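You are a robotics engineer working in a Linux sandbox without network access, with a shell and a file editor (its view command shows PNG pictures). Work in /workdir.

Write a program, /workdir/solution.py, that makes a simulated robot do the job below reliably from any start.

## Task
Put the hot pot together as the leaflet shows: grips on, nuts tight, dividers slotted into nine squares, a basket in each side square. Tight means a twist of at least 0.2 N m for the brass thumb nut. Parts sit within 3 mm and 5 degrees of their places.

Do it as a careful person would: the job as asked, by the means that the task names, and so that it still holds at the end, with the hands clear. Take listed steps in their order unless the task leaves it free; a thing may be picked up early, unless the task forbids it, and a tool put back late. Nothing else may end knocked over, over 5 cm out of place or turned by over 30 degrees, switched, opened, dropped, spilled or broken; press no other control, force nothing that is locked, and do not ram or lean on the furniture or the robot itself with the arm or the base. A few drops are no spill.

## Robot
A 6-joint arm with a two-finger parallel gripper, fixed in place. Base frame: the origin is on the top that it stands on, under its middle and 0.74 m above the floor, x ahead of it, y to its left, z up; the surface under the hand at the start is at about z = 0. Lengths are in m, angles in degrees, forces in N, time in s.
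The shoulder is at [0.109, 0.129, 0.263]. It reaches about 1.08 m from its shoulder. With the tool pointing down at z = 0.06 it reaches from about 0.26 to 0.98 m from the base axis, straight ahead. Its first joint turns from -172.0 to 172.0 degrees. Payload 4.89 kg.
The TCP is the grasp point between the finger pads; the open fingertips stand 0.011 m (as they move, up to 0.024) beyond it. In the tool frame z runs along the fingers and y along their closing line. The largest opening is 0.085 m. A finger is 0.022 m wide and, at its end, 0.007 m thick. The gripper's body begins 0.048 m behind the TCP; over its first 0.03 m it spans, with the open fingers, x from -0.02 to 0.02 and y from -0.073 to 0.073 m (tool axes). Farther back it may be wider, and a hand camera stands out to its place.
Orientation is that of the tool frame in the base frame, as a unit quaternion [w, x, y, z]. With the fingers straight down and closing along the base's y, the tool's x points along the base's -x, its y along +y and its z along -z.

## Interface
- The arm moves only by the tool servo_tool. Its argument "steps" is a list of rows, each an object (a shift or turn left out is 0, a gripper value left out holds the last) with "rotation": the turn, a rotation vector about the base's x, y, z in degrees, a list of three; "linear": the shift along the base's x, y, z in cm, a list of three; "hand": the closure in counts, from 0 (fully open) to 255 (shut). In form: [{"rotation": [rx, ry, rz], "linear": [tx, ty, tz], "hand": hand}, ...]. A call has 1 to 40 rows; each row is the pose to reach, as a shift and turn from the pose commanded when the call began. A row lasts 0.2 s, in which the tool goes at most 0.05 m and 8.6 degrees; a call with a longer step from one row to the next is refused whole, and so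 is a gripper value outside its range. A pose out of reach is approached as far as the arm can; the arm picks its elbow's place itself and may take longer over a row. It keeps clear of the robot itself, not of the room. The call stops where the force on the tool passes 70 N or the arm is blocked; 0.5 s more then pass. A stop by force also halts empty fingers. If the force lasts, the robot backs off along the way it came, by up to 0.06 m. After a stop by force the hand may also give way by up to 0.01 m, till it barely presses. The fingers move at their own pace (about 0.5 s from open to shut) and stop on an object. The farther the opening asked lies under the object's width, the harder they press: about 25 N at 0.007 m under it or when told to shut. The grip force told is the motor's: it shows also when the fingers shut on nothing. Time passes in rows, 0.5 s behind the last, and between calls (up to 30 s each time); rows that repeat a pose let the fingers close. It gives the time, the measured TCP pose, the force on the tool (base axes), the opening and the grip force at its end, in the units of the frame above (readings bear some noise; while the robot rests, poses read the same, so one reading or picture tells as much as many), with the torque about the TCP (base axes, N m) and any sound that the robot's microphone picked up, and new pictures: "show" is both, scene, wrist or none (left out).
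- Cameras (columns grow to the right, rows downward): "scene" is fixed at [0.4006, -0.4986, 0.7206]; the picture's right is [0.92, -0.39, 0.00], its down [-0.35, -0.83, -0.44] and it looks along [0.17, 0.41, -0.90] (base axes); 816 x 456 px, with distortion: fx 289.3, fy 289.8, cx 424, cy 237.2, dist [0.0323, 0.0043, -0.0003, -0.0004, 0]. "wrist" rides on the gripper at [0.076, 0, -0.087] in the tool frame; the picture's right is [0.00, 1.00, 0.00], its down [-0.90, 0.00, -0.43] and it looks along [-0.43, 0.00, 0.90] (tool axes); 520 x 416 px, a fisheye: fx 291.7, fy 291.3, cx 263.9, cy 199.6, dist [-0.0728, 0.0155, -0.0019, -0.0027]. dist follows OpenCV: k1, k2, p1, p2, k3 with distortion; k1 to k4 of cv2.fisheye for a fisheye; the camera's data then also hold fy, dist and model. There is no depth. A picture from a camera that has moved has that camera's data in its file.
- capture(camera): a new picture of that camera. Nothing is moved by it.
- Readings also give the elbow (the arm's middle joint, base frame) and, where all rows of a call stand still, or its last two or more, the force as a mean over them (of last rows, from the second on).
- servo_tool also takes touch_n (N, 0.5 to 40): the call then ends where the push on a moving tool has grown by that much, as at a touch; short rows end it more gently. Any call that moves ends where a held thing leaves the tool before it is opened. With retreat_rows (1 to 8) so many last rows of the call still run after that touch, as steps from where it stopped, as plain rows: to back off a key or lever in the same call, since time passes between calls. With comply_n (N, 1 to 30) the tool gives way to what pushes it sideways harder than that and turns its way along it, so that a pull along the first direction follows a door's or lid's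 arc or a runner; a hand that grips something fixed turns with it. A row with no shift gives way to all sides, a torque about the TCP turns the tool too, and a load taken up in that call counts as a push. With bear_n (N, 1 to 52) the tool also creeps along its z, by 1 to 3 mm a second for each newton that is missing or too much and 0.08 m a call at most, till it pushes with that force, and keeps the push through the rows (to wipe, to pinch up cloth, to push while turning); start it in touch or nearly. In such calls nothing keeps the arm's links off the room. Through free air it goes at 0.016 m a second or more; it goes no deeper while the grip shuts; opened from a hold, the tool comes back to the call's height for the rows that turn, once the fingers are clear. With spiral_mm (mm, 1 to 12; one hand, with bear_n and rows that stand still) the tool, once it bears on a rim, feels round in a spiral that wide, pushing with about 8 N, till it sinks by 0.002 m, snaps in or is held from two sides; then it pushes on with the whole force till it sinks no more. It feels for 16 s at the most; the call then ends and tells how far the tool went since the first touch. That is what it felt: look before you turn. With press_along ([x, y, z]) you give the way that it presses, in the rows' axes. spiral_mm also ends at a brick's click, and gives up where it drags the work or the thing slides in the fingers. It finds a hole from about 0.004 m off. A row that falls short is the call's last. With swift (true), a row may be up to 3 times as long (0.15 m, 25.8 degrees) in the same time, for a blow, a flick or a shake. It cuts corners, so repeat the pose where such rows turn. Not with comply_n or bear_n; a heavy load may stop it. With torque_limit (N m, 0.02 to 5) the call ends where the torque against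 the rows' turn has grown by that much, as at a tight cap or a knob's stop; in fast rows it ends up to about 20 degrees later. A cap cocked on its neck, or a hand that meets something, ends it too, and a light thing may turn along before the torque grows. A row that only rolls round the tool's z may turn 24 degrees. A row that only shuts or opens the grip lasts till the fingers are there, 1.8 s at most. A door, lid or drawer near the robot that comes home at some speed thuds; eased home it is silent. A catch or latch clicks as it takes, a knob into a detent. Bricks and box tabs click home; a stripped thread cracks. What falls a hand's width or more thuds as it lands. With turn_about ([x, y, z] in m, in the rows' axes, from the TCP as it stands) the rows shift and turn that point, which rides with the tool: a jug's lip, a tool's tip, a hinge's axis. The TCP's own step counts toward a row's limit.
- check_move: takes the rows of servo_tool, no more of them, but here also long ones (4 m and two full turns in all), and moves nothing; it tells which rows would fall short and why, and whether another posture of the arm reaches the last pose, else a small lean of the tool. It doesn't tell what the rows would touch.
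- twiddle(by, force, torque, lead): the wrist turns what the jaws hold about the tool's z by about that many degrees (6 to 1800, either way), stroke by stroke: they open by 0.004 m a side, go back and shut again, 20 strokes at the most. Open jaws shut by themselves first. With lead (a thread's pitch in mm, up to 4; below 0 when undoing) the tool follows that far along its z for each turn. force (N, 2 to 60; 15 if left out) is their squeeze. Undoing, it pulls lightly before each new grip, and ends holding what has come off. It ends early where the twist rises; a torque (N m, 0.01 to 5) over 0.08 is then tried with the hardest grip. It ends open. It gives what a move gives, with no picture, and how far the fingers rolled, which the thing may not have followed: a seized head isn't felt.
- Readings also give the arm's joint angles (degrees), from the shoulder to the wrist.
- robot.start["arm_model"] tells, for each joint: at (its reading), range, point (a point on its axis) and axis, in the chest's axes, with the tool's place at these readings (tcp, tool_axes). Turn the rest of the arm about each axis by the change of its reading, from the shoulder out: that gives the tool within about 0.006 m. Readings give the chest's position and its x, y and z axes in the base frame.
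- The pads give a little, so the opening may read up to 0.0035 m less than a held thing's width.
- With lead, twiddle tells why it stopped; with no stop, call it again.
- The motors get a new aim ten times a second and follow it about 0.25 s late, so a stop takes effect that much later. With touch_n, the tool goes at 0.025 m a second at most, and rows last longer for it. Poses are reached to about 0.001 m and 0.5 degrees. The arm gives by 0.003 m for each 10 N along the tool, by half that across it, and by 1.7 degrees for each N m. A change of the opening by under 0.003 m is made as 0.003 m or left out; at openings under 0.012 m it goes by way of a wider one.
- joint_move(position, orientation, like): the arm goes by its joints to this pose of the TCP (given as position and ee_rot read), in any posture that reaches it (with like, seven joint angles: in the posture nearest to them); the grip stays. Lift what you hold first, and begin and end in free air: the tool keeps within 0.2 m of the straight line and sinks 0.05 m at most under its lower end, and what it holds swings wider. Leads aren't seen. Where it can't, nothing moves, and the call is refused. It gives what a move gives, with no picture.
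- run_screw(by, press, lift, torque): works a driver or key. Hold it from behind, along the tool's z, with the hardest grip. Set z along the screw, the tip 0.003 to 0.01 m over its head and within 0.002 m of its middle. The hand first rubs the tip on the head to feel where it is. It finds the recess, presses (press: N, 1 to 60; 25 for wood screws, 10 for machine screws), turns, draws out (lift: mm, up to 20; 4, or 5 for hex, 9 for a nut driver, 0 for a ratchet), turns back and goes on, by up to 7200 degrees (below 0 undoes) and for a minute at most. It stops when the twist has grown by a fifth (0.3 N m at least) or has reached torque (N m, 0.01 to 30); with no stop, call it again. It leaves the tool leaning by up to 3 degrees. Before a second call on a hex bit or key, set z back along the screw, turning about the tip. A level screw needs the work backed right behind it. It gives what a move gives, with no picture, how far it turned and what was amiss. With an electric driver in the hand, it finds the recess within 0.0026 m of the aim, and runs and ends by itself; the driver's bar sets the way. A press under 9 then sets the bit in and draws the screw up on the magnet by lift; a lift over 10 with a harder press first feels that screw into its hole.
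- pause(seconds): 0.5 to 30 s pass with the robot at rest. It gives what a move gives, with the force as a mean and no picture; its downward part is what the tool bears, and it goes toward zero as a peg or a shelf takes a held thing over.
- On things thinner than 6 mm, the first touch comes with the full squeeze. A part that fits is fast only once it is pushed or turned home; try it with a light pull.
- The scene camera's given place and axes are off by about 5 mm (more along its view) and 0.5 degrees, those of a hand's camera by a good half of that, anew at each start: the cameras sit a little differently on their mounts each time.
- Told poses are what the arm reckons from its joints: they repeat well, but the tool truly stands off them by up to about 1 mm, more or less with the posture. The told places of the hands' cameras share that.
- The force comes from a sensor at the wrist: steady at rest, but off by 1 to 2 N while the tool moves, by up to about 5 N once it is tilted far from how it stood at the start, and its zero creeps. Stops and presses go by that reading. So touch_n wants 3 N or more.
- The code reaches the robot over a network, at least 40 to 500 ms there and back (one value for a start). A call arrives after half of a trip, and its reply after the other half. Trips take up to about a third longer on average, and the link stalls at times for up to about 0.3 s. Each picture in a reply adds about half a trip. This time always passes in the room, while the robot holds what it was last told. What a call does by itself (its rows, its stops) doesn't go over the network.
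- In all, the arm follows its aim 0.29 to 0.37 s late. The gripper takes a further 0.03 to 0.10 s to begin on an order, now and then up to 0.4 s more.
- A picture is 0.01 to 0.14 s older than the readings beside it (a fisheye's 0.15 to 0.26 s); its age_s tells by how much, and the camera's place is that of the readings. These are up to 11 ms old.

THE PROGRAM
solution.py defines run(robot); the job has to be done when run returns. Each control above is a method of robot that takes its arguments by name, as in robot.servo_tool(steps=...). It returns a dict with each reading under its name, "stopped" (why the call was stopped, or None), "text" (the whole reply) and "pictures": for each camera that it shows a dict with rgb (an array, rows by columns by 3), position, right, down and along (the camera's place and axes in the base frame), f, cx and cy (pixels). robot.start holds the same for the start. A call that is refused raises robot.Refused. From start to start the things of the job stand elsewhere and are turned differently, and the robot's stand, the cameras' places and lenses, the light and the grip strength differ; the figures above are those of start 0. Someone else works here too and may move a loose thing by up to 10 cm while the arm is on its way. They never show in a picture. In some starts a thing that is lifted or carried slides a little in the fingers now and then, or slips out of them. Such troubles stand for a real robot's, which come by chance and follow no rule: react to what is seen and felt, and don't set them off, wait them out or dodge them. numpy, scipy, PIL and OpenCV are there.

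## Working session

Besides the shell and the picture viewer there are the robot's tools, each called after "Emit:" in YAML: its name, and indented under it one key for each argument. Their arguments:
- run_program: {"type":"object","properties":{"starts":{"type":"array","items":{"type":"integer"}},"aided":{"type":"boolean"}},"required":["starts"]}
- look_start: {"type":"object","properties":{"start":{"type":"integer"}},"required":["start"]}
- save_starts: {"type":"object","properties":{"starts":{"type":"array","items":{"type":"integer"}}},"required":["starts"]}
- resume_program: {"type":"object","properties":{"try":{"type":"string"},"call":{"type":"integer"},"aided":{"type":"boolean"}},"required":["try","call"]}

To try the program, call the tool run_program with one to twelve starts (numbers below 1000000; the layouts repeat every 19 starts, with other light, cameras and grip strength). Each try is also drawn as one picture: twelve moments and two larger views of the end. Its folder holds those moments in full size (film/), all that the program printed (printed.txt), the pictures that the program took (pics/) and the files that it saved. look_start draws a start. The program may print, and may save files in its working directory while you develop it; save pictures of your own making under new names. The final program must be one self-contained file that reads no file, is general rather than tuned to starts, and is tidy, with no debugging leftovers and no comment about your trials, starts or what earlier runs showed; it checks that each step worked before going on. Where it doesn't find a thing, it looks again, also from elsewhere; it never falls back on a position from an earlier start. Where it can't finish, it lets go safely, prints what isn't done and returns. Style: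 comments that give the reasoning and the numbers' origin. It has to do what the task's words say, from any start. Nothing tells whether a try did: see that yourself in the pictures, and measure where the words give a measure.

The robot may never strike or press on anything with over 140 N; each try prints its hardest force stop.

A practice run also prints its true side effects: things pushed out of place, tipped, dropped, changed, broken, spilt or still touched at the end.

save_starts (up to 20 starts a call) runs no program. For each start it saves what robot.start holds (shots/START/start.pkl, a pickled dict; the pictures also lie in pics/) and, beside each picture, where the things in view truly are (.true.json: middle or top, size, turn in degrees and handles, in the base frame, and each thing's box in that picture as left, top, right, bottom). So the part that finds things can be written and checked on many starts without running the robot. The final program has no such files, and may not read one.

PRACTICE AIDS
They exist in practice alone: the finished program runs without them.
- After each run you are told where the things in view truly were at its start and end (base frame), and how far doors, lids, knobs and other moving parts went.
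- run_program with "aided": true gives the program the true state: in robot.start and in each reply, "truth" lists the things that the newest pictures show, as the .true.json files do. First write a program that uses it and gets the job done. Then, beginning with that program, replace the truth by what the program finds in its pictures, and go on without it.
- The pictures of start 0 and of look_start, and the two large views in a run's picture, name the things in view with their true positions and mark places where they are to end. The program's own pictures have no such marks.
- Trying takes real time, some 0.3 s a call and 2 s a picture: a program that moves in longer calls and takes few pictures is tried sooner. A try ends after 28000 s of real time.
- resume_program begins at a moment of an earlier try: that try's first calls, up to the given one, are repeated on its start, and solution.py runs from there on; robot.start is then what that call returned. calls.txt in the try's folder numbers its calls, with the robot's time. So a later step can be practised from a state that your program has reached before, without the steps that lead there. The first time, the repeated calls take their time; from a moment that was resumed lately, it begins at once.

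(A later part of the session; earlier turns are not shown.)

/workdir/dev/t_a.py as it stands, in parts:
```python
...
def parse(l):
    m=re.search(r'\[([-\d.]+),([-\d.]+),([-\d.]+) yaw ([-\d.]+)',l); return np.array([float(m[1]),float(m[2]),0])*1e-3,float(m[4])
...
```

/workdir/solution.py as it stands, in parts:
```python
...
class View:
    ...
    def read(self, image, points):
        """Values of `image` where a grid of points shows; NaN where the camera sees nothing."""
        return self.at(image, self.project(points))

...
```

Emit:
run_program:
  starts: [151,152,153,154,155,156,157,158,159,160,161,162]

```text
start 151: the program ran to its end; ended at 1464 s after 452 calls; force stops 0; side effects: none; picture: runs/081_start151/film.png
truly, at the start (base frame, m): 
truly, at the end (base frame, m): hot pot middle [0.343, -0.473, 0.042], turned -91.0 degrees; divider middle [0.306, -0.471, 0.033], turned -91.0 degrees; divider middle [0.379, -0.473, 0.033], turned -92.0 degrees; divider middle [0.341, -0.508, 0.033], turned -1.0 degrees; divider middle [0.344, -0.437, 0.033], turned -2.0 degrees; dipping basket middle [0.416, -0.475, 0.059], turned 1.0 degrees; dipping basket middle [0.269, -0.471, 0.059], turned 85.0 degrees; dipping basket middle [0.341, -0.547, 0.059], turned 49.0 degrees; dipping basket middle [0.345, -0.4, 0.059], turned -4.0 degrees; wooden grip middle [0.346, -0.327, 0.065], turned -91.0 degrees; wooden grip middle [0.339, -0.619, 0.065], turned -92.0 degrees; brass thumb nut middle [0.339, -0.618, 0.079], turned -22.0 degrees; brass thumb nut middle [0.346, -0.327, 0.079], turned 77.0 degrees; leaflet middle [0.589, -0.496, 0.133], turned -94.0 degrees; divider rack middle [0.306, -0.168, 0.014], turned -111.0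 degrees

start 152: the program ran to its end; ended at 1509 s after 521 calls; force stops 0; side effects: none; picture: runs/081_start152/film.png
truly, at the start (base frame, m): hot pot middle [0.58, -0.306, 0.042], turned -180.0 degrees; divider middle [0.918, -0.213, 0.039], turned -102.0 degrees; divider middle [0.879, -0.204, 0.039], turned -102.0 degrees; divider middle [0.839, -0.196, 0.039], turned -102.0 degrees; divider middle [0.8, -0.187, 0.039], turned -102.0 degrees; dipping basket middle [0.574, -0.111, 0.055], turned 140.0 degrees; dipping basket middle [0.094, -0.444, 0.055], turned -120.0 degrees; dipping basket middle [0.324, -0.289, 0.055], turned -45.0 degrees; dipping basket middle [0.225, -0.304, 0.055], turned 6.0 degrees; wooden grip middle [0.235, -0.521, 0.007], turned 116.0 degrees; wooden grip middle [0.415, -0.047, 0.007], turned 61.0 degrees; brass thumb nut middle [0.366, -0.424, 0.007], turned -165.0 degrees; brass thumb nut middle [0.283, -0.404, 0.007], turned -81.0 degrees
truly, at the end (base frame, m): hot pot middle [0.58, -0.304, 0.042], turned 179.0 degrees; divider middle [0.58, -0.34, 0.033], turned 179.0 degrees; divider middle [0.581, -0.268, 0.033], turned 179.0 degrees; divider middle [0.544, -0.304, 0.033], turned -91.0 degrees; divider middle [0.616, -0.305, 0.033], turned -92.0 degrees; dipping basket middle [0.653, -0.305, 0.059], turned 124.0 degrees; dipping basket middle [0.507, -0.302, 0.059], turned -91.0 degrees; dipping basket middle [0.578, -0.378, 0.059], turned -30.0 degrees; dipping basket middle [0.582, -0.231, 0.059], turned 34.0 degrees; wooden grip middle [0.434, -0.301, 0.065], turned 179.0 degrees; wooden grip middle [0.725, -0.307, 0.065], turned -1.0 degrees; brass thumb nut middle [0.434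, -0.301, 0.079], turned -159.0 degrees; brass thumb nut middle [0.726, -0.307, 0.079], turned -60.0 degrees; leaflet middle [0.567, -0.599, 0.133], turned -175.0 degrees; divider rack middle [0.859, -0.2, 0.014], turned 168.0 degrees
Setback: it slipped out of the fingers
Setback: it slipped out of the fingers

start 153: the program ran to its end; ended at 1413 s after 427 calls; force stops 0; side effects: none; picture: runs/081_start153/film.png
truly, at the start (base frame, m): 
truly, at the end (base frame, m): hot pot middle [0.339, -0.55, 0.042], turned -103.0 degrees; divider middle [0.304, -0.542, 0.033], turned -103.0 degrees; divider middle [0.374, -0.558, 0.033], turned 77.0 degrees; divider middle [0.331, -0.585, 0.033], turned -13.0 degrees; divider middle [0.347, -0.515, 0.033], turned -13.0 degrees; dipping basket middle [0.323, -0.623, 0.059], turned 47.0 degrees; dipping basket middle [0.267, -0.534, 0.059], turned 15.0 degrees; dipping basket middle [0.355, -0.479, 0.059], turned -20.0 degrees; dipping basket middle [0.41, -0.566, 0.059], turned -162.0 degrees; wooden grip middle [0.307, -0.692, 0.065], turned 77.0 degrees; wooden grip middle [0.371, -0.407, 0.065], turned 77.0 degrees; brass thumb nut middle [0.371, -0.408, 0.079], turned -9.0 degrees; brass thumb nut middle [0.306, -0.693, 0.079], turned -115.0 degrees; leaflet middle [0.622, -0.431, 0.133], turned -90.0 degrees; divider rack middle [0.27, -0.243, 0.014], turned -88.0 degrees

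start 154: the program ran to its end; ended at 1439 s after 500 calls; force stops 0; side effects: none; picture: runs/081_start154/film.png
truly, at the start (base frame, m): hot pot middle [0.506, -0.242, 0.042], turned 139.0 degrees; divider middle [0.414, 0.172, 0.039], turned 9.0 degrees; divider middle [0.42, 0.133, 0.039], turned 9.0 degrees; divider middle [0.426, 0.093, 0.039], turned 9.0 degrees; divider middle [0.433, 0.054, 0.039], turned 9.0 degrees; dipping basket middle [0.929, -0.562, 0.055], turned 63.0 degrees; dipping basket middle [0.742, -0.217, 0.055], turned 68.0 degrees; dipping basket middle [1.034, -0.294, 0.055], turned 139.0 degrees; dipping basket middle [0.709, -0.469, 0.055], turned -65.0 degrees; wooden grip middle [0.924, -0.305, 0.007], turned -98.0 degrees; wooden grip middle [0.709, -0.337, 0.007], turned 121.0 degrees; brass thumb nut middle [0.799, -0.409, 0.007], turned -180.0 degrees; brass thumb nut middle [0.819, -0.478, 0.007], turned 134.0 degrees; divider rack middle [0.423, 0.113, 0.014], turned -81.0 degrees; leaflet middle [0.871, -0.036, 0.133], turned -45.0 degrees
truly, at the end (base frame, m): hot pot middle [0.505, -0.24, 0.042], turned 138.0 degrees; divider middle [0.48, -0.266, 0.033], turned -42.0 degrees; divider middle [0.528, -0.213, 0.033], turned -42.0 degrees; divider middle [0.478, -0.216, 0.033], turned 48.0 degrees; divider middle [0.531, -0.263, 0.033], turned 48.0 degrees; dipping basket middle [0.553, -0.186, 0.059], turned 96.0 degrees; dipping basket middle [0.45, -0.191, 0.059], turned 57.0 degrees; dipping basket middle [0.559, -0.289, 0.059], turned 139.0 degrees; dipping basket middle [0.456, -0.294, 0.059], turned -61.0 degrees; wooden grip middle [0.614, -0.337, 0.065], turned -42.0 degrees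; wooden grip middle [0.396, -0.143, 0.065], turned 138.0 degrees; brass thumb nut middle [0.613, -0.337, 0.079], turned 179.0 degrees; brass thumb nut middle [0.396, -0.142, 0.079], turned 133.0 degrees; leaflet middle [0.871, -0.036, 0.133], turned -45.0 degrees; divider rack middle [0.423, 0.113, 0.014], turned -81.0 degrees
Setback: the jaws shut to 0.0 mm, which is no grip

start 155: the program ran to its end; ended at 1435 s after 487 calls; force stops 0; side effects: none; picture: runs/081_start155/film.png
truly, at the start (base frame, m): hot pot middle [0.303, -0.49, 0.042], turned -93.0 degrees; divider middle [0.279, -0.131, 0.039], turned -3.0 degrees; divider middle [0.277, -0.171, 0.039], turned -3.0 degrees; divider middle [0.275, -0.211, 0.039], turned -3.0 degrees; divider middle [0.273, -0.251, 0.039], turned -3.0 degrees; dipping basket middle [0.47, -0.878, 0.055], turned -160.0 degrees; dipping basket middle [0.059, -0.72, 0.055], turned 114.0 degrees; dipping basket middle [0.402, -0.712, 0.055], turned 48.0 degrees; dipping basket middle [0.224, -0.769, 0.055], turned 94.0 degrees; wooden grip middle [0.119, -0.596, 0.007], turned 59.0 degrees; wooden grip middle [0.338, -0.981, 0.007], turned -143.0 degrees; brass thumb nut middle [0.178, -0.88, 0.007], turned 33.0 degrees; brass thumb nut middle [0.358, -0.872, 0.007], turned 176.0 degrees
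truly, at the end (base frame, m): hot pot middle [0.302, -0.488, 0.042], turned -93.0 degrees; divider middle [0.266, -0.487, 0.033], turned -93.0 degrees; divider middle [0.338, -0.49, 0.033], turned -93.0 degrees; divider middle [0.3, -0.524, 0.033], turned -3.0 degrees; divider middle [0.305, -0.453, 0.033], turned -3.0 degrees; dipping basket middle [0.376, -0.491, 0.059], turned -148.0 degrees; dipping basket middle [0.229, -0.484, 0.059], turned 126.0 degrees; dipping basket middle [0.299, -0.561, 0.059], turned 43.0 degrees; dipping basket middle [0.305, -0.415, 0.059], turned 107.0 degrees; wooden grip middle [0.31, -0.342, 0.065], turned 87.0 degrees; wooden grip middle [0.295, -0.634, 0.065], turned -93.0 degrees; brass thumb nut middle [0.294, -0.634, 0.079], turned 30.0 degrees; brass thumb nut middle [0.31, -0.342, 0.079], turned -176.0 degrees; leaflet middle [0.583, -0.55, 0.133], turned -83.0 degrees; divider rack middle [0.276, -0.191, 0.014], turned -93.0 degrees
Setback: the jaws shut to 0.0 mm, which is no nut

start 156: the program ran to its end; ended at 1444 s after 465 calls; force stops 0; side effects: none; picture: runs/081_start156/film.png
truly, at the start (base frame, m): 
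truly, at the end (base frame, m): hot pot middle [0.312, -0.497, 0.042], turned -91.0 degrees; divider middle [0.348, -0.498, 0.033], turned -91.0 degrees; divider middle [0.276, -0.497, 0.033], turned -91.0 degrees; divider middle [0.312, -0.533, 0.033], turned -1.0 degrees; divider middle [0.312, -0.461, 0.033], turned -1.0 degrees; dipping basket middle [0.238, -0.496, 0.059], turned -87.0 degrees; dipping basket middle [0.313, -0.422, 0.059], turned -149.0 degrees; dipping basket middle [0.311, -0.569, 0.059], turned 176.0 degrees; dipping basket middle [0.385, -0.498, 0.059], turned -31.0 degrees; wooden grip middle [0.311, -0.643, 0.065], turned 90.0 degrees; wooden grip middle [0.314, -0.35, 0.065], turned 89.0 degrees; brass thumb nut middle [0.31, -0.643, 0.079], turned 108.0 degrees; brass thumb nut middle [0.313, -0.351, 0.079], turned -88.0 degrees; leaflet middle [0.618, -0.405, 0.133], turned -91.0 degrees; divider rack middle [0.393, -0.174, 0.014], turned -93.0 degrees
Setback: the basket does not sit in its place

start 157: the program ran to its end; ended at 1498 s after 452 calls; force stops 0; side effects: none; picture: runs/081_start157/film.png
truly, at the start (base frame, m): hot pot middle [0.541, -0.202, 0.042], turned 27.0 degrees; divider middle [0.344, 0.094, 0.039], turned 50.0 degrees; divider middle [0.374, 0.068, 0.039], turned 50.0 degrees; divider middle [0.404, 0.042, 0.039], turned 50.0 degrees; divider middle [0.435, 0.016, 0.039], turned 50.0 degrees; dipping basket middle [0.643, -0.389, 0.055], turned 133.0 degrees; dipping basket middle [0.871, -0.219, 0.055], turned -169.0 degrees; dipping basket middle [0.549, -0.556, 0.055], turned 23.0 degrees; dipping basket middle [0.671, -0.493, 0.055], turned -6.0 degrees; wooden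 grip middle [0.893, -0.333, 0.007], turned -90.0 degrees; wooden grip middle [0.773, -0.312, 0.007], turned 123.0 degrees; brass thumb nut middle [0.791, -0.522, 0.007], turned -145.0 degrees; brass thumb nut middle [0.692, -0.338, 0.007], turned 13.0 degrees; leaflet middle [0.741, 0.037, 0.133], turned -46.0 degrees; divider rack middle [0.389, 0.055, 0.014], turned -40.0 degrees
truly, at the end (base frame, m): hot pot middle [0.539, -0.2, 0.042], turned 26.0 degrees; divider middle [0.524, -0.168, 0.033], turned 26.0 degrees; divider middle [0.555, -0.232, 0.033], turned 26.0 degrees; divider middle [0.508, -0.216, 0.033], turned -64.0 degrees; divider middle [0.572, -0.184, 0.033], turned 117.0 degrees; dipping basket middle [0.604, -0.167, 0.059], turned 148.0 degrees; dipping basket middle [0.473, -0.233, 0.059], turned -168.0 degrees; dipping basket middle [0.508, -0.134, 0.059], turned 52.0 degrees; dipping basket middle [0.573, -0.266, 0.059], turned 2.0 degrees; wooden grip middle [0.409, -0.265, 0.065], turned -153.0 degrees; wooden grip middle [0.67, -0.136, 0.065], turned -153.0 degrees; brass thumb nut middle [0.67, -0.135, 0.079], turned -141.0 degrees; brass thumb nut middle [0.408, -0.265, 0.079], turned 4.0 degrees; leaflet middle [0.741, 0.037, 0.133], turned -46.0 degrees; divider rack middle [0.39, 0.054, 0.014], turned -41.0 degrees

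start 158: the program ran to its end; ended at 1417 s after 442 calls; force stops 0; side effects: none; picture: runs/081_start158/film.png
truly, at the start (base frame, m): hot pot middle [0.319, -0.536, 0.042], turned -78.0 degrees; divider middle [0.298, -0.18, 0.039], turned 19.0 degrees; divider middle [0.311, -0.218, 0.039], turned 19.0 degrees; divider middle [0.325, -0.256, 0.039], turned 19.0 degrees; divider middle [0.338, -0.294, 0.039], turned 19.0 degrees; dipping basket middle [0.091, -0.549, 0.055], turned -34.0 degrees; dipping basket middle [0.329, -0.817, 0.055], turned -67.0 degrees; dipping basket middle [0.28, -0.935, 0.055], turned -144.0 degrees; dipping basket middle [0.4, -0.945, 0.055], turned 0.0 degrees; wooden grip middle [0.106, -0.729, 0.007], turned 89.0 degrees; wooden grip middle [0.474, -0.826, 0.007], turned 64.0 degrees; brass thumb nut middle [0.207, -0.965, 0.007], turned -5.0 degrees; brass thumb nut middle [0.037, -0.797, 0.007], turned 76.0 degrees; divider rack middle [0.318, -0.237, 0.014], turned -71.0 degrees; leaflet middle [0.593, -0.556, 0.133], turned -94.0 degrees
truly, at the end (base frame, m): hot pot middle [0.318, -0.536, 0.042], turned -77.0 degrees; divider middle [0.354, -0.528, 0.033], turned -77.0 degrees; divider middle [0.283, -0.544, 0.033], turned -77.0 degrees; divider middle [0.327, -0.57, 0.033], turned 13.0 degrees; divider middle [0.31, -0.501, 0.033], turned 13.0 degrees; dipping basket middle [0.248, -0.552, 0.059], turned -21.0 degrees; dipping basket middle [0.302, -0.465, 0.059], turned -55.0 degrees; dipping basket middle [0.334, -0.607, 0.059], turned -131.0 degrees; dipping basket middle [0.389, -0.519, 0.059], turned 2.0 degrees; wooden grip middle [0.286, -0.393, 0.065], turned 103.0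 degrees; wooden grip middle [0.35, -0.678, 0.065], turned 102.0 degrees; brass thumb nut middle [0.35, -0.678, 0.079], turned -1.0 degrees; brass thumb nut middle [0.286, -0.393, 0.079], turned 94.0 degrees; leaflet middle [0.593, -0.556, 0.133], turned -94.0 degrees; divider rack middle [0.318, -0.237, 0.014], turned -70.0 degrees

start 159: the program ran to its end; ended at 1440 s after 480 calls; force stops 0; side effects: none; picture: runs/081_start159/film.png
truly, at the start (base frame, m): hot pot middle [0.269, 0.568, 0.042], turned 19.0 degrees; divider middle [0.337, 0.202, 0.039], turned -156.0 degrees; divider middle [0.321, 0.239, 0.039], turned -156.0 degrees; divider middle [0.304, 0.276, 0.039], turned -156.0 degrees; divider middle [0.288, 0.312, 0.039], turned -156.0 degrees; dipping basket middle [0.195, 0.868, 0.055], turned -129.0 degrees; dipping basket middle [0.314, 0.803, 0.055], turned 118.0 degrees; dipping basket middle [0.214, 0.774, 0.055], turned 93.0 degrees; dipping basket middle [0.297, 0.95, 0.055], turned 38.0 degrees; wooden grip middle [0.032, 0.87, 0.007], turned -113.0 degrees; wooden grip middle [0.056, 0.982, 0.007], turned 168.0 degrees; brass thumb nut middle [-0.057, 0.833, 0.007], turned 29.0 degrees; brass thumb nut middle [0.114, 0.803, 0.007], turned -71.0 degrees; leaflet middle [-0.063, 0.545, 0.133], turned 96.0 degrees; divider rack middle [0.313, 0.257, 0.014], turned 114.0 degrees
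truly, at the end (base frame, m): hot pot middle [0.269, 0.566, 0.042], turned 20.0 degrees; divider middle [0.282, 0.533, 0.033], turned -160.0 degrees; divider middle [0.257, 0.6, 0.033], turned -160.0 degrees; divider middle [0.303, 0.578, 0.033], turned -70.0 degrees; divider middle [0.236, 0.554, 0.033], turned -70.0 degrees; dipping basket middle [0.244, 0.636, 0.059], turned -139.0 degrees; dipping basket middle [0.2, 0.542, 0.059], turned 123.0 degrees; dipping basket middle [0.338, 0.591, 0.059], turned 83.0 degrees; dipping basket middle [0.293, 0.497, 0.059], turned 23.0 degrees; wooden grip middle [0.407, 0.616, 0.065], turned -160.0 degrees; wooden grip middle [0.132, 0.517, 0.065], turned -160.0 degrees; brass thumb nut middle [0.132, 0.517, 0.079], turned 10.0 degrees; brass thumb nut middle [0.407, 0.616, 0.079], turned -105.0 degrees; divider rack middle [0.313, 0.257, 0.014], turned 114.0 degrees; leaflet middle [-0.063, 0.545, 0.133], turned 96.0 degrees
Setback: the jaws shut to 0.0 mm, which is no nut

start 160: the program ran to its end; ended at 1621 s after 523 calls; force stops 0; side effects: none; picture: runs/081_start160/film.png
truly, at the start (base frame, m): hot pot middle [0.515, -0.179, 0.042], turned 40.0 degrees; divider middle [0.358, 0.134, 0.039], turned 52.0 degrees; divider middle [0.389, 0.109, 0.039], turned 52.0 degrees; divider middle [0.421, 0.085, 0.039], turned 52.0 degrees; divider middle [0.452, 0.06, 0.039], turned 52.0 degrees; dipping basket middle [0.715, -0.346, 0.055], turned -134.0 degrees; dipping basket middle [0.803, -0.452, 0.055], turned -124.0 degrees; dipping basket middle [0.575, -0.417, 0.055], turned -144.0 degrees; dipping basket middle [0.915, -0.453, 0.055], turned 145.0 degrees; wooden grip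 middle [0.747, -0.244, 0.007], turned -55.0 degrees; wooden grip middle [0.864, -0.352, 0.007], turned 44.0 degrees; brass thumb nut middle [0.902, -0.294, 0.007], turned -160.0 degrees; brass thumb nut middle [0.802, -0.167, 0.007], turned -60.0 degrees
truly, at the end (base frame, m): hot pot middle [0.515, -0.175, 0.042], turned 40.0 degrees; divider middle [0.539, -0.202, 0.033], turned 40.0 degrees; divider middle [0.493, -0.147, 0.033], turned 40.0 degrees; divider middle [0.489, -0.198, 0.033], turned -50.0 degrees; divider middle [0.543, -0.151, 0.033], turned 130.0 degrees; dipping basket middle [0.469, -0.119, 0.059], turned -124.0 degrees; dipping basket middle [0.571, -0.127, 0.059], turned -114.0 degrees; dipping basket middle [0.458, -0.222, 0.059], turned -134.0 degrees; dipping basket middle [0.563, -0.231, 0.059], turned 80.0 degrees; wooden grip middle [0.627, -0.081, 0.065], turned 41.0 degrees; wooden grip middle [0.404, -0.269, 0.065], turned 40.0 degrees; brass thumb nut middle [0.627, -0.08, 0.079], turned -156.0 degrees; brass thumb nut middle [0.404, -0.269, 0.079], turned -84.0 degrees; leaflet middle [0.824, 0.025, 0.133], turned -45.0 degrees; divider rack middle [0.405, 0.097, 0.014], turned -38.0 degrees
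Setback: the basket does not sit in its place

start 161: the program ran to its end; ended at 1306 s after 467 calls; force stops 0; side effects: none; picture: runs/081_start161/film.png
truly, at the start (base frame, m): hot pot middle [0.532, -0.15, 0.042], turned -40.0 degrees; divider middle [0.316, 0.155, 0.039], turned 43.0 degrees; divider middle [0.344, 0.126, 0.039], turned 43.0 degrees; divider middle [0.371, 0.097, 0.039], turned 43.0 degrees; divider middle [0.399, 0.068, 0.039], turned 43.0 degrees; dipping basket middle [0.74, -0.397, 0.055], turned -170.0 degrees; dipping basket middle [0.671, -0.476, 0.055], turned -138.0 degrees; dipping basket middle [0.974, -0.349, 0.055], turned 170.0 degrees; dipping basket middle [0.816, -0.457, 0.055], turned 142.0 degrees; wooden grip middle [0.408, -0.305, 0.007], turned -92.0 degrees; wooden grip middle [0.651, -0.333, 0.007], turned 131.0 degrees; brass thumb nut middle [0.752, -0.231, 0.007], turned 129.0 degrees; brass thumb nut middle [0.938, -0.476, 0.007], turned -110.0 degrees
truly, at the end (base frame, m): hot pot middle [0.529, -0.149, 0.042], turned -41.0 degrees; divider middle [0.506, -0.176, 0.033], turned -41.0 degrees; divider middle [0.554, -0.122, 0.033], turned -41.0 degrees; divider middle [0.557, -0.172, 0.033], turned 49.0 degrees; divider middle [0.502, -0.125, 0.033], turned 49.0 degrees; dipping basket middle [0.585, -0.198, 0.059], turned -165.0 degrees; dipping basket middle [0.474, -0.101, 0.059], turned -120.0 degrees; dipping basket middle [0.577, -0.093, 0.059], turned 174.0 degrees; dipping basket middle [0.481, -0.203, 0.059], turned 145.0 degrees; wooden grip middle [0.42, -0.054, 0.065], turned -41.0 degrees; wooden grip middle [0.64, -0.244, 0.065], turned 139.0 degrees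; brass thumb nut middle [0.419, -0.053, 0.079], turned 126.0 degrees; brass thumb nut middle [0.64, -0.245, 0.079], turned -110.0 degrees; leaflet middle [0.744, 0.002, 0.133], turned -46.0 degrees; divider rack middle [0.358, 0.111, 0.014], turned -47.0 degrees

start 162: the program ran to its end; ended at 1720 s after 552 calls; force stops 0; side effects: none; picture: runs/081_start162/film.png
truly, at the start (base frame, m): hot pot middle [0.564, -0.165, 0.042], turned -117.0 degrees; divider middle [0.327, 0.089, 0.039], turned 83.0 degrees; divider middle [0.366, 0.085, 0.039], turned 83.0 degrees; divider middle [0.406, 0.08, 0.039], turned 83.0 degrees; divider middle [0.446, 0.075, 0.039], turned 83.0 degrees; dipping basket middle [0.598, -0.507, 0.055], turned -2.0 degrees; dipping basket middle [0.762, -0.635, 0.055], turned -25.0 degrees; dipping basket middle [0.921, -0.305, 0.055], turned 56.0 degrees; dipping basket middle [0.731, -0.294, 0.055], turned -20.0 degrees; wooden grip middle [0.82, -0.244, 0.007], turned -172.0 degrees; wooden grip middle [0.714, -0.439, 0.007], turned 34.0 degrees; brass thumb nut middle [1.004, -0.384, 0.007], turned -78.0 degrees; brass thumb nut middle [0.843, -0.343, 0.007], turned -155.0 degrees; divider rack middle [0.386, 0.082, 0.014], turned -7.0 degrees
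truly, at the end (base frame, m): hot pot middle [0.561, -0.164, 0.042], turned -117.0 degrees; divider middle [0.529, -0.148, 0.033], turned 63.0 degrees; divider middle [0.593, -0.181, 0.033], turned 63.0 degrees; divider middle [0.577, -0.132, 0.033], turned -26.0 degrees; divider middle [0.545, -0.196, 0.033], turned 153.0 degrees; dipping basket middle [0.528, -0.23, 0.059], turned 17.0 degrees; dipping basket middle [0.626, -0.197, 0.059], turned -7.0 degrees; dipping basket middle [0.594, -0.098, 0.059], turned 62.0 degrees; dipping basket middle [0.496, -0.131, 0.059], turned -18.0 degrees; wooden grip middle [0.627, -0.034, 0.065], turned 63.0 degrees; wooden grip middle [0.495, -0.295, 0.065], turned 64.0 degrees; brass thumb nut middle [0.496, -0.295, 0.079], turned 10.0 degrees; brass thumb nut middle [0.626, -0.034, 0.079], turned -148.0 degrees; leaflet middle [0.882, -0.034, 0.133], turned -46.0 degrees; divider rack middle [0.386, 0.082, 0.014], turned -7.0 degrees
Setback: it slipped out of the fingers
```

```bash
cd /workdir/dev && cat chk.py && python3 chk.py <<'EOF'
151: 343 -473  306 -471 379 -473 341 -508 344 -437  416 -475 269 -471 341 -547 345 -400  346 -327 339 -619  339 -618 346 -327
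152: 580 -304  580 -340 581 -268 544 -304 616 -305  653 -305 507 -302 578 -378 582 -231  434 -301 725 -307  434 -301 726 -307
153: 339 -550  304 -542 374 -558 331 -585 347 -515  323 -623 267 -534 355 -479 410 -566  307 -692 371 -407  371 -408 306 -693
154: 505 -240  480 -266 528 -213 478 -216 531 -263  553 -186 450 -191 559 -289 456 -294  614 -337 396 -143  613 -337 396 -142
155: 302 -488  266 -487 338 -490 300 -524 305 -453  376 -491 229 -484 299 -561 305 -415  310 -342 295 -634  294 -634 310 -342
156: 312 -497  348 -498 276 -497 312 -533 312 -461  238 -496 313 -422 311 -569 385 -498  311 -643 314 -350  310 -643 313 -351
157: 539 -200  524 -168 555 -232 508 -216 572 -184  604 -167 473 -233 508 -134 573 -266  409 -265 670 -136  670 -135 408 -265
158: 318 -536  354 -528 283 -544 327 -570 310 -501  248 -552 302 -465 334 -607 389 -519  286 -393 350 -678  350 -678 286 -393
159: 269 566  282 533 257 600 303 578 236 554  244 636 200 542 338 591 293 497  407 616 132 517  132 517 407 616
160: 515 -175  539 -202 493 -147 489 -198 543 -151  469 -119 571 -127 458 -222 563 -231  627 -81 404 -269  627 -80 404 -269
161: 529 -149  506 -176 554 -122 557 -172 502 -125  585 -198 474 -101 577 -93 481 -203  420 -54 640 -244  419 -53 640 -245
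162: 561 -164  529 -148 593 -181 577 -132 545 -196  528 -230 626 -197 594 -98 496 -131  627 -34 495 -295  496 -295 626 -34
EOF
ls ../runs/081_start152; cat ../runs/081_start152/printed.txt; grep -c twiddle ../runs/081_start15*/calls.txt ../runs/081_start16*/calls.txt; grep twiddle ../runs/081_start152/calls.txt | cut -c1-220
```

```text
"""Reads 'truly, at the end' rows (start: x y yaw ...) from stdin and measures them against the pot."""
import sys,re,numpy as np
for line in sys.stdin:
    if not line.strip(): continue
    name,rest=line.split(':',1)
    v=np.array(rest.split(),float); pot=v[:2]; P=v[2:].reshape(-1,2)   # dividers x4, baskets x4, grips x2, nuts x2
    u=P[10]-P[11]; u/=np.linalg.norm(u); R=np.array([u,[-u[1],u[0]]]); c=(P[10]+P[11])/2
    L=(P-c)@R.T
    def err(pts,seats): return max(min(np.linalg.norm(p-s) for s in seats) for p in pts)
    X=lambda r:[np.array(s,float) for s in ((r,0),(-r,0),(0,r),(0,-r))]
    print(name,'pot %.1f div %.1f basket %.1f grip %.1f'%(np.linalg.norm(pot-c),err(L[:4],X(36)),err(L[4:8],X(73.7)),err(L[8:10],X(146))))
151 pot 0.7 div 0.8 basket 1.4 grip 0.5
152 pot 0.0 div 0.7 basket 0.9 grip 1.0
153 pot 0.7 div 0.8 basket 1.1 grip 1.3
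154 pot 0.7 div 0.6 basket 1.5 grip 1.1
155 pot 0.0 div 1.4 basket 1.2 grip 1.0
156 pot 0.5 div 0.9 basket 1.7 grip 1.4
157 pot 0.0 div 1.2 basket 1.8 grip 0.9
158 pot 0.5 div 1.3 basket 1.9 grip 0.0
159 pot 0.7 div 0.8 basket 1.5 grip 0.1
160 pot 0.7 div 1.0 basket 1.4 grip 0.9
161 pot 0.5 div 0.9 basket 1.6 grip 1.0
162 pot 0.5 div 0.7 basket 1.2 grip 0.9
calls.txt
film
film.png
pics
printed.txt
solution.py
Setback: it slipped out of the fingers
Setback: it slipped out of the fingers
../runs/081_start151/calls.txt:10
../runs/081_start152/calls.txt:9
../runs/081_start153/calls.txt:9
../runs/081_start154/calls.txt:10
../runs/081_start155/calls.txt:10
../runs/081_start156/calls.txt:9
../runs/081_start157/calls.txt:10
../runs/081_start158/calls.txt:10
../runs/081_start159/calls.txt:9
../runs/081_start160/calls.txt:10
../runs/081_start161/calls.txt:10
../runs/081_start162/calls.txt:9
122 320.2 s twiddle
123 369.8 s twiddle
124 425.9 s twiddle
125 434.8 s twiddle
167 561.0 s twiddle
168 609.0 s twiddle
169 659.7 s twiddle
170 672.4 s twiddle
171 684.5 s twiddle
```

View /workdir/runs/081_start152/film.png

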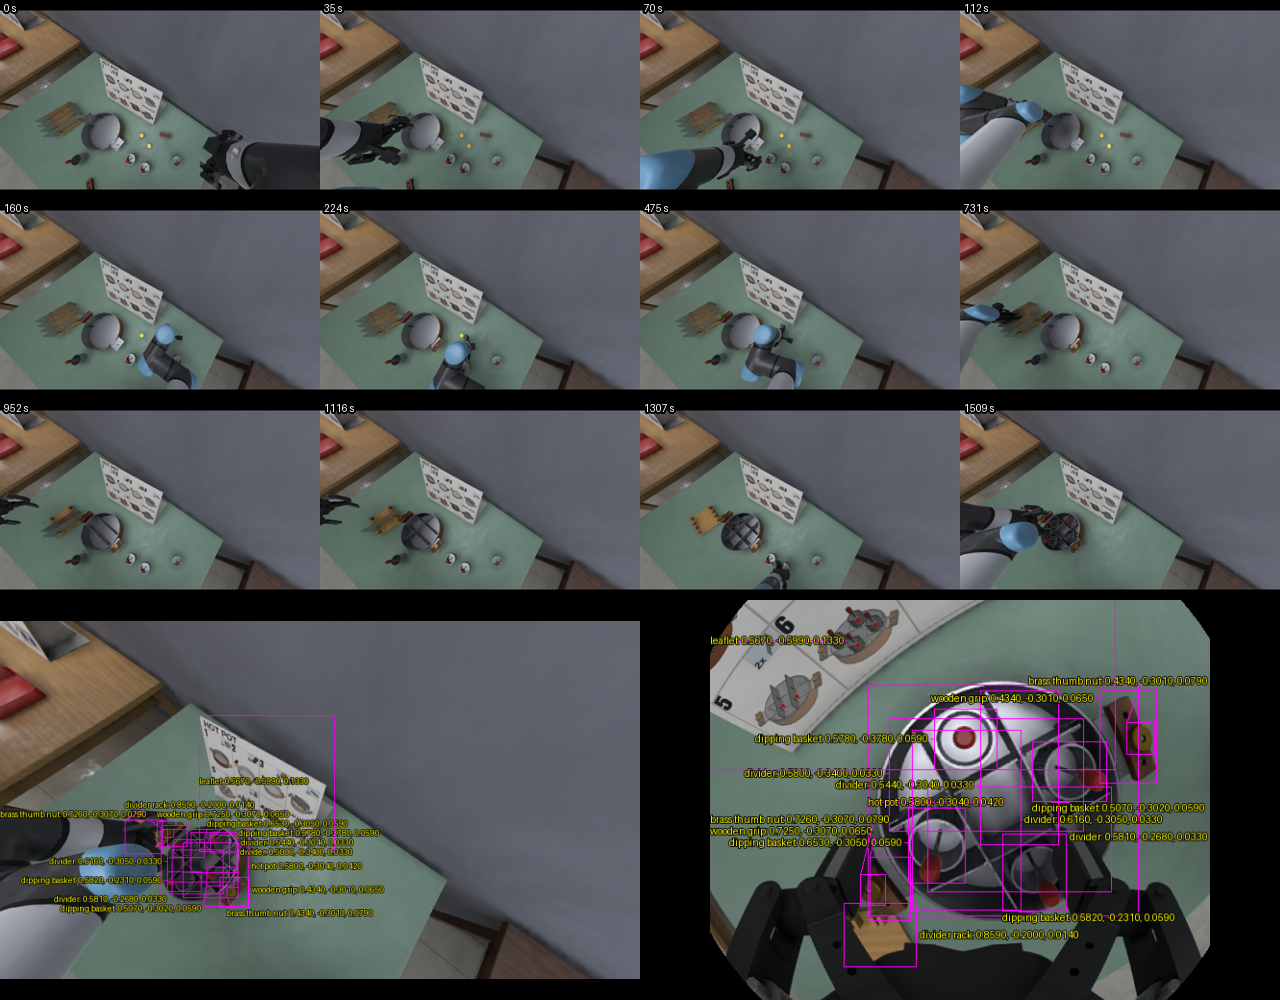

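```bash
cd /workdir && python3 - <<'EOF'
import ast, re, collections
src = open('solution.py').read(); tree = ast.parse(src)
words = collections.Counter(re.findall(r'[A-Za-z_]\w*', src))
names = set()
for n in ast.walk(tree):
    if isinstance(n, (ast.FunctionDef, ast.ClassDef)): names.add(n.name)
    elif isinstance(n, ast.Name) and isinstance(n.ctx, ast.Store): names.add(n.id)
    elif isinstance(n, ast.Attribute) and isinstance(n.ctx, ast.Store): names.add(n.attr)
    elif isinstance(n, (ast.Import, ast.ImportFrom)): names |= {a.asname or a.name for a in n.names}
print('used once:', sorted(n for n in names if words[n] < 2))
for f in ast.walk(tree):
    if isinstance(f, ast.FunctionDef):
        st = {n.id for n in ast.walk(f) if isinstance(n, ast.Name) and isinstance(n.ctx, ast.Store)}
        ld = {n.id for n in ast.walk(f) if isinstance(n, ast.Name) and isinstance(n.ctx, ast.Load)}
        args = {a.arg for a in f.args.args} - {'self'}
        un = (st | args) - ld - {'_'}
        if un: print(f.name, un)
EOF
grep -nEi '\b(trial|tried on|earlier run|practice|debug|todo|start [0-9])' solution.py; grep -n 'print(' solution.py
```

```text
used once: ['run']
2762:                print(f"Setback: {setback}")
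2788:        print(f"Stopped: {trouble}. Not done: {', '.join(missing) or 'the last check'}.")
```

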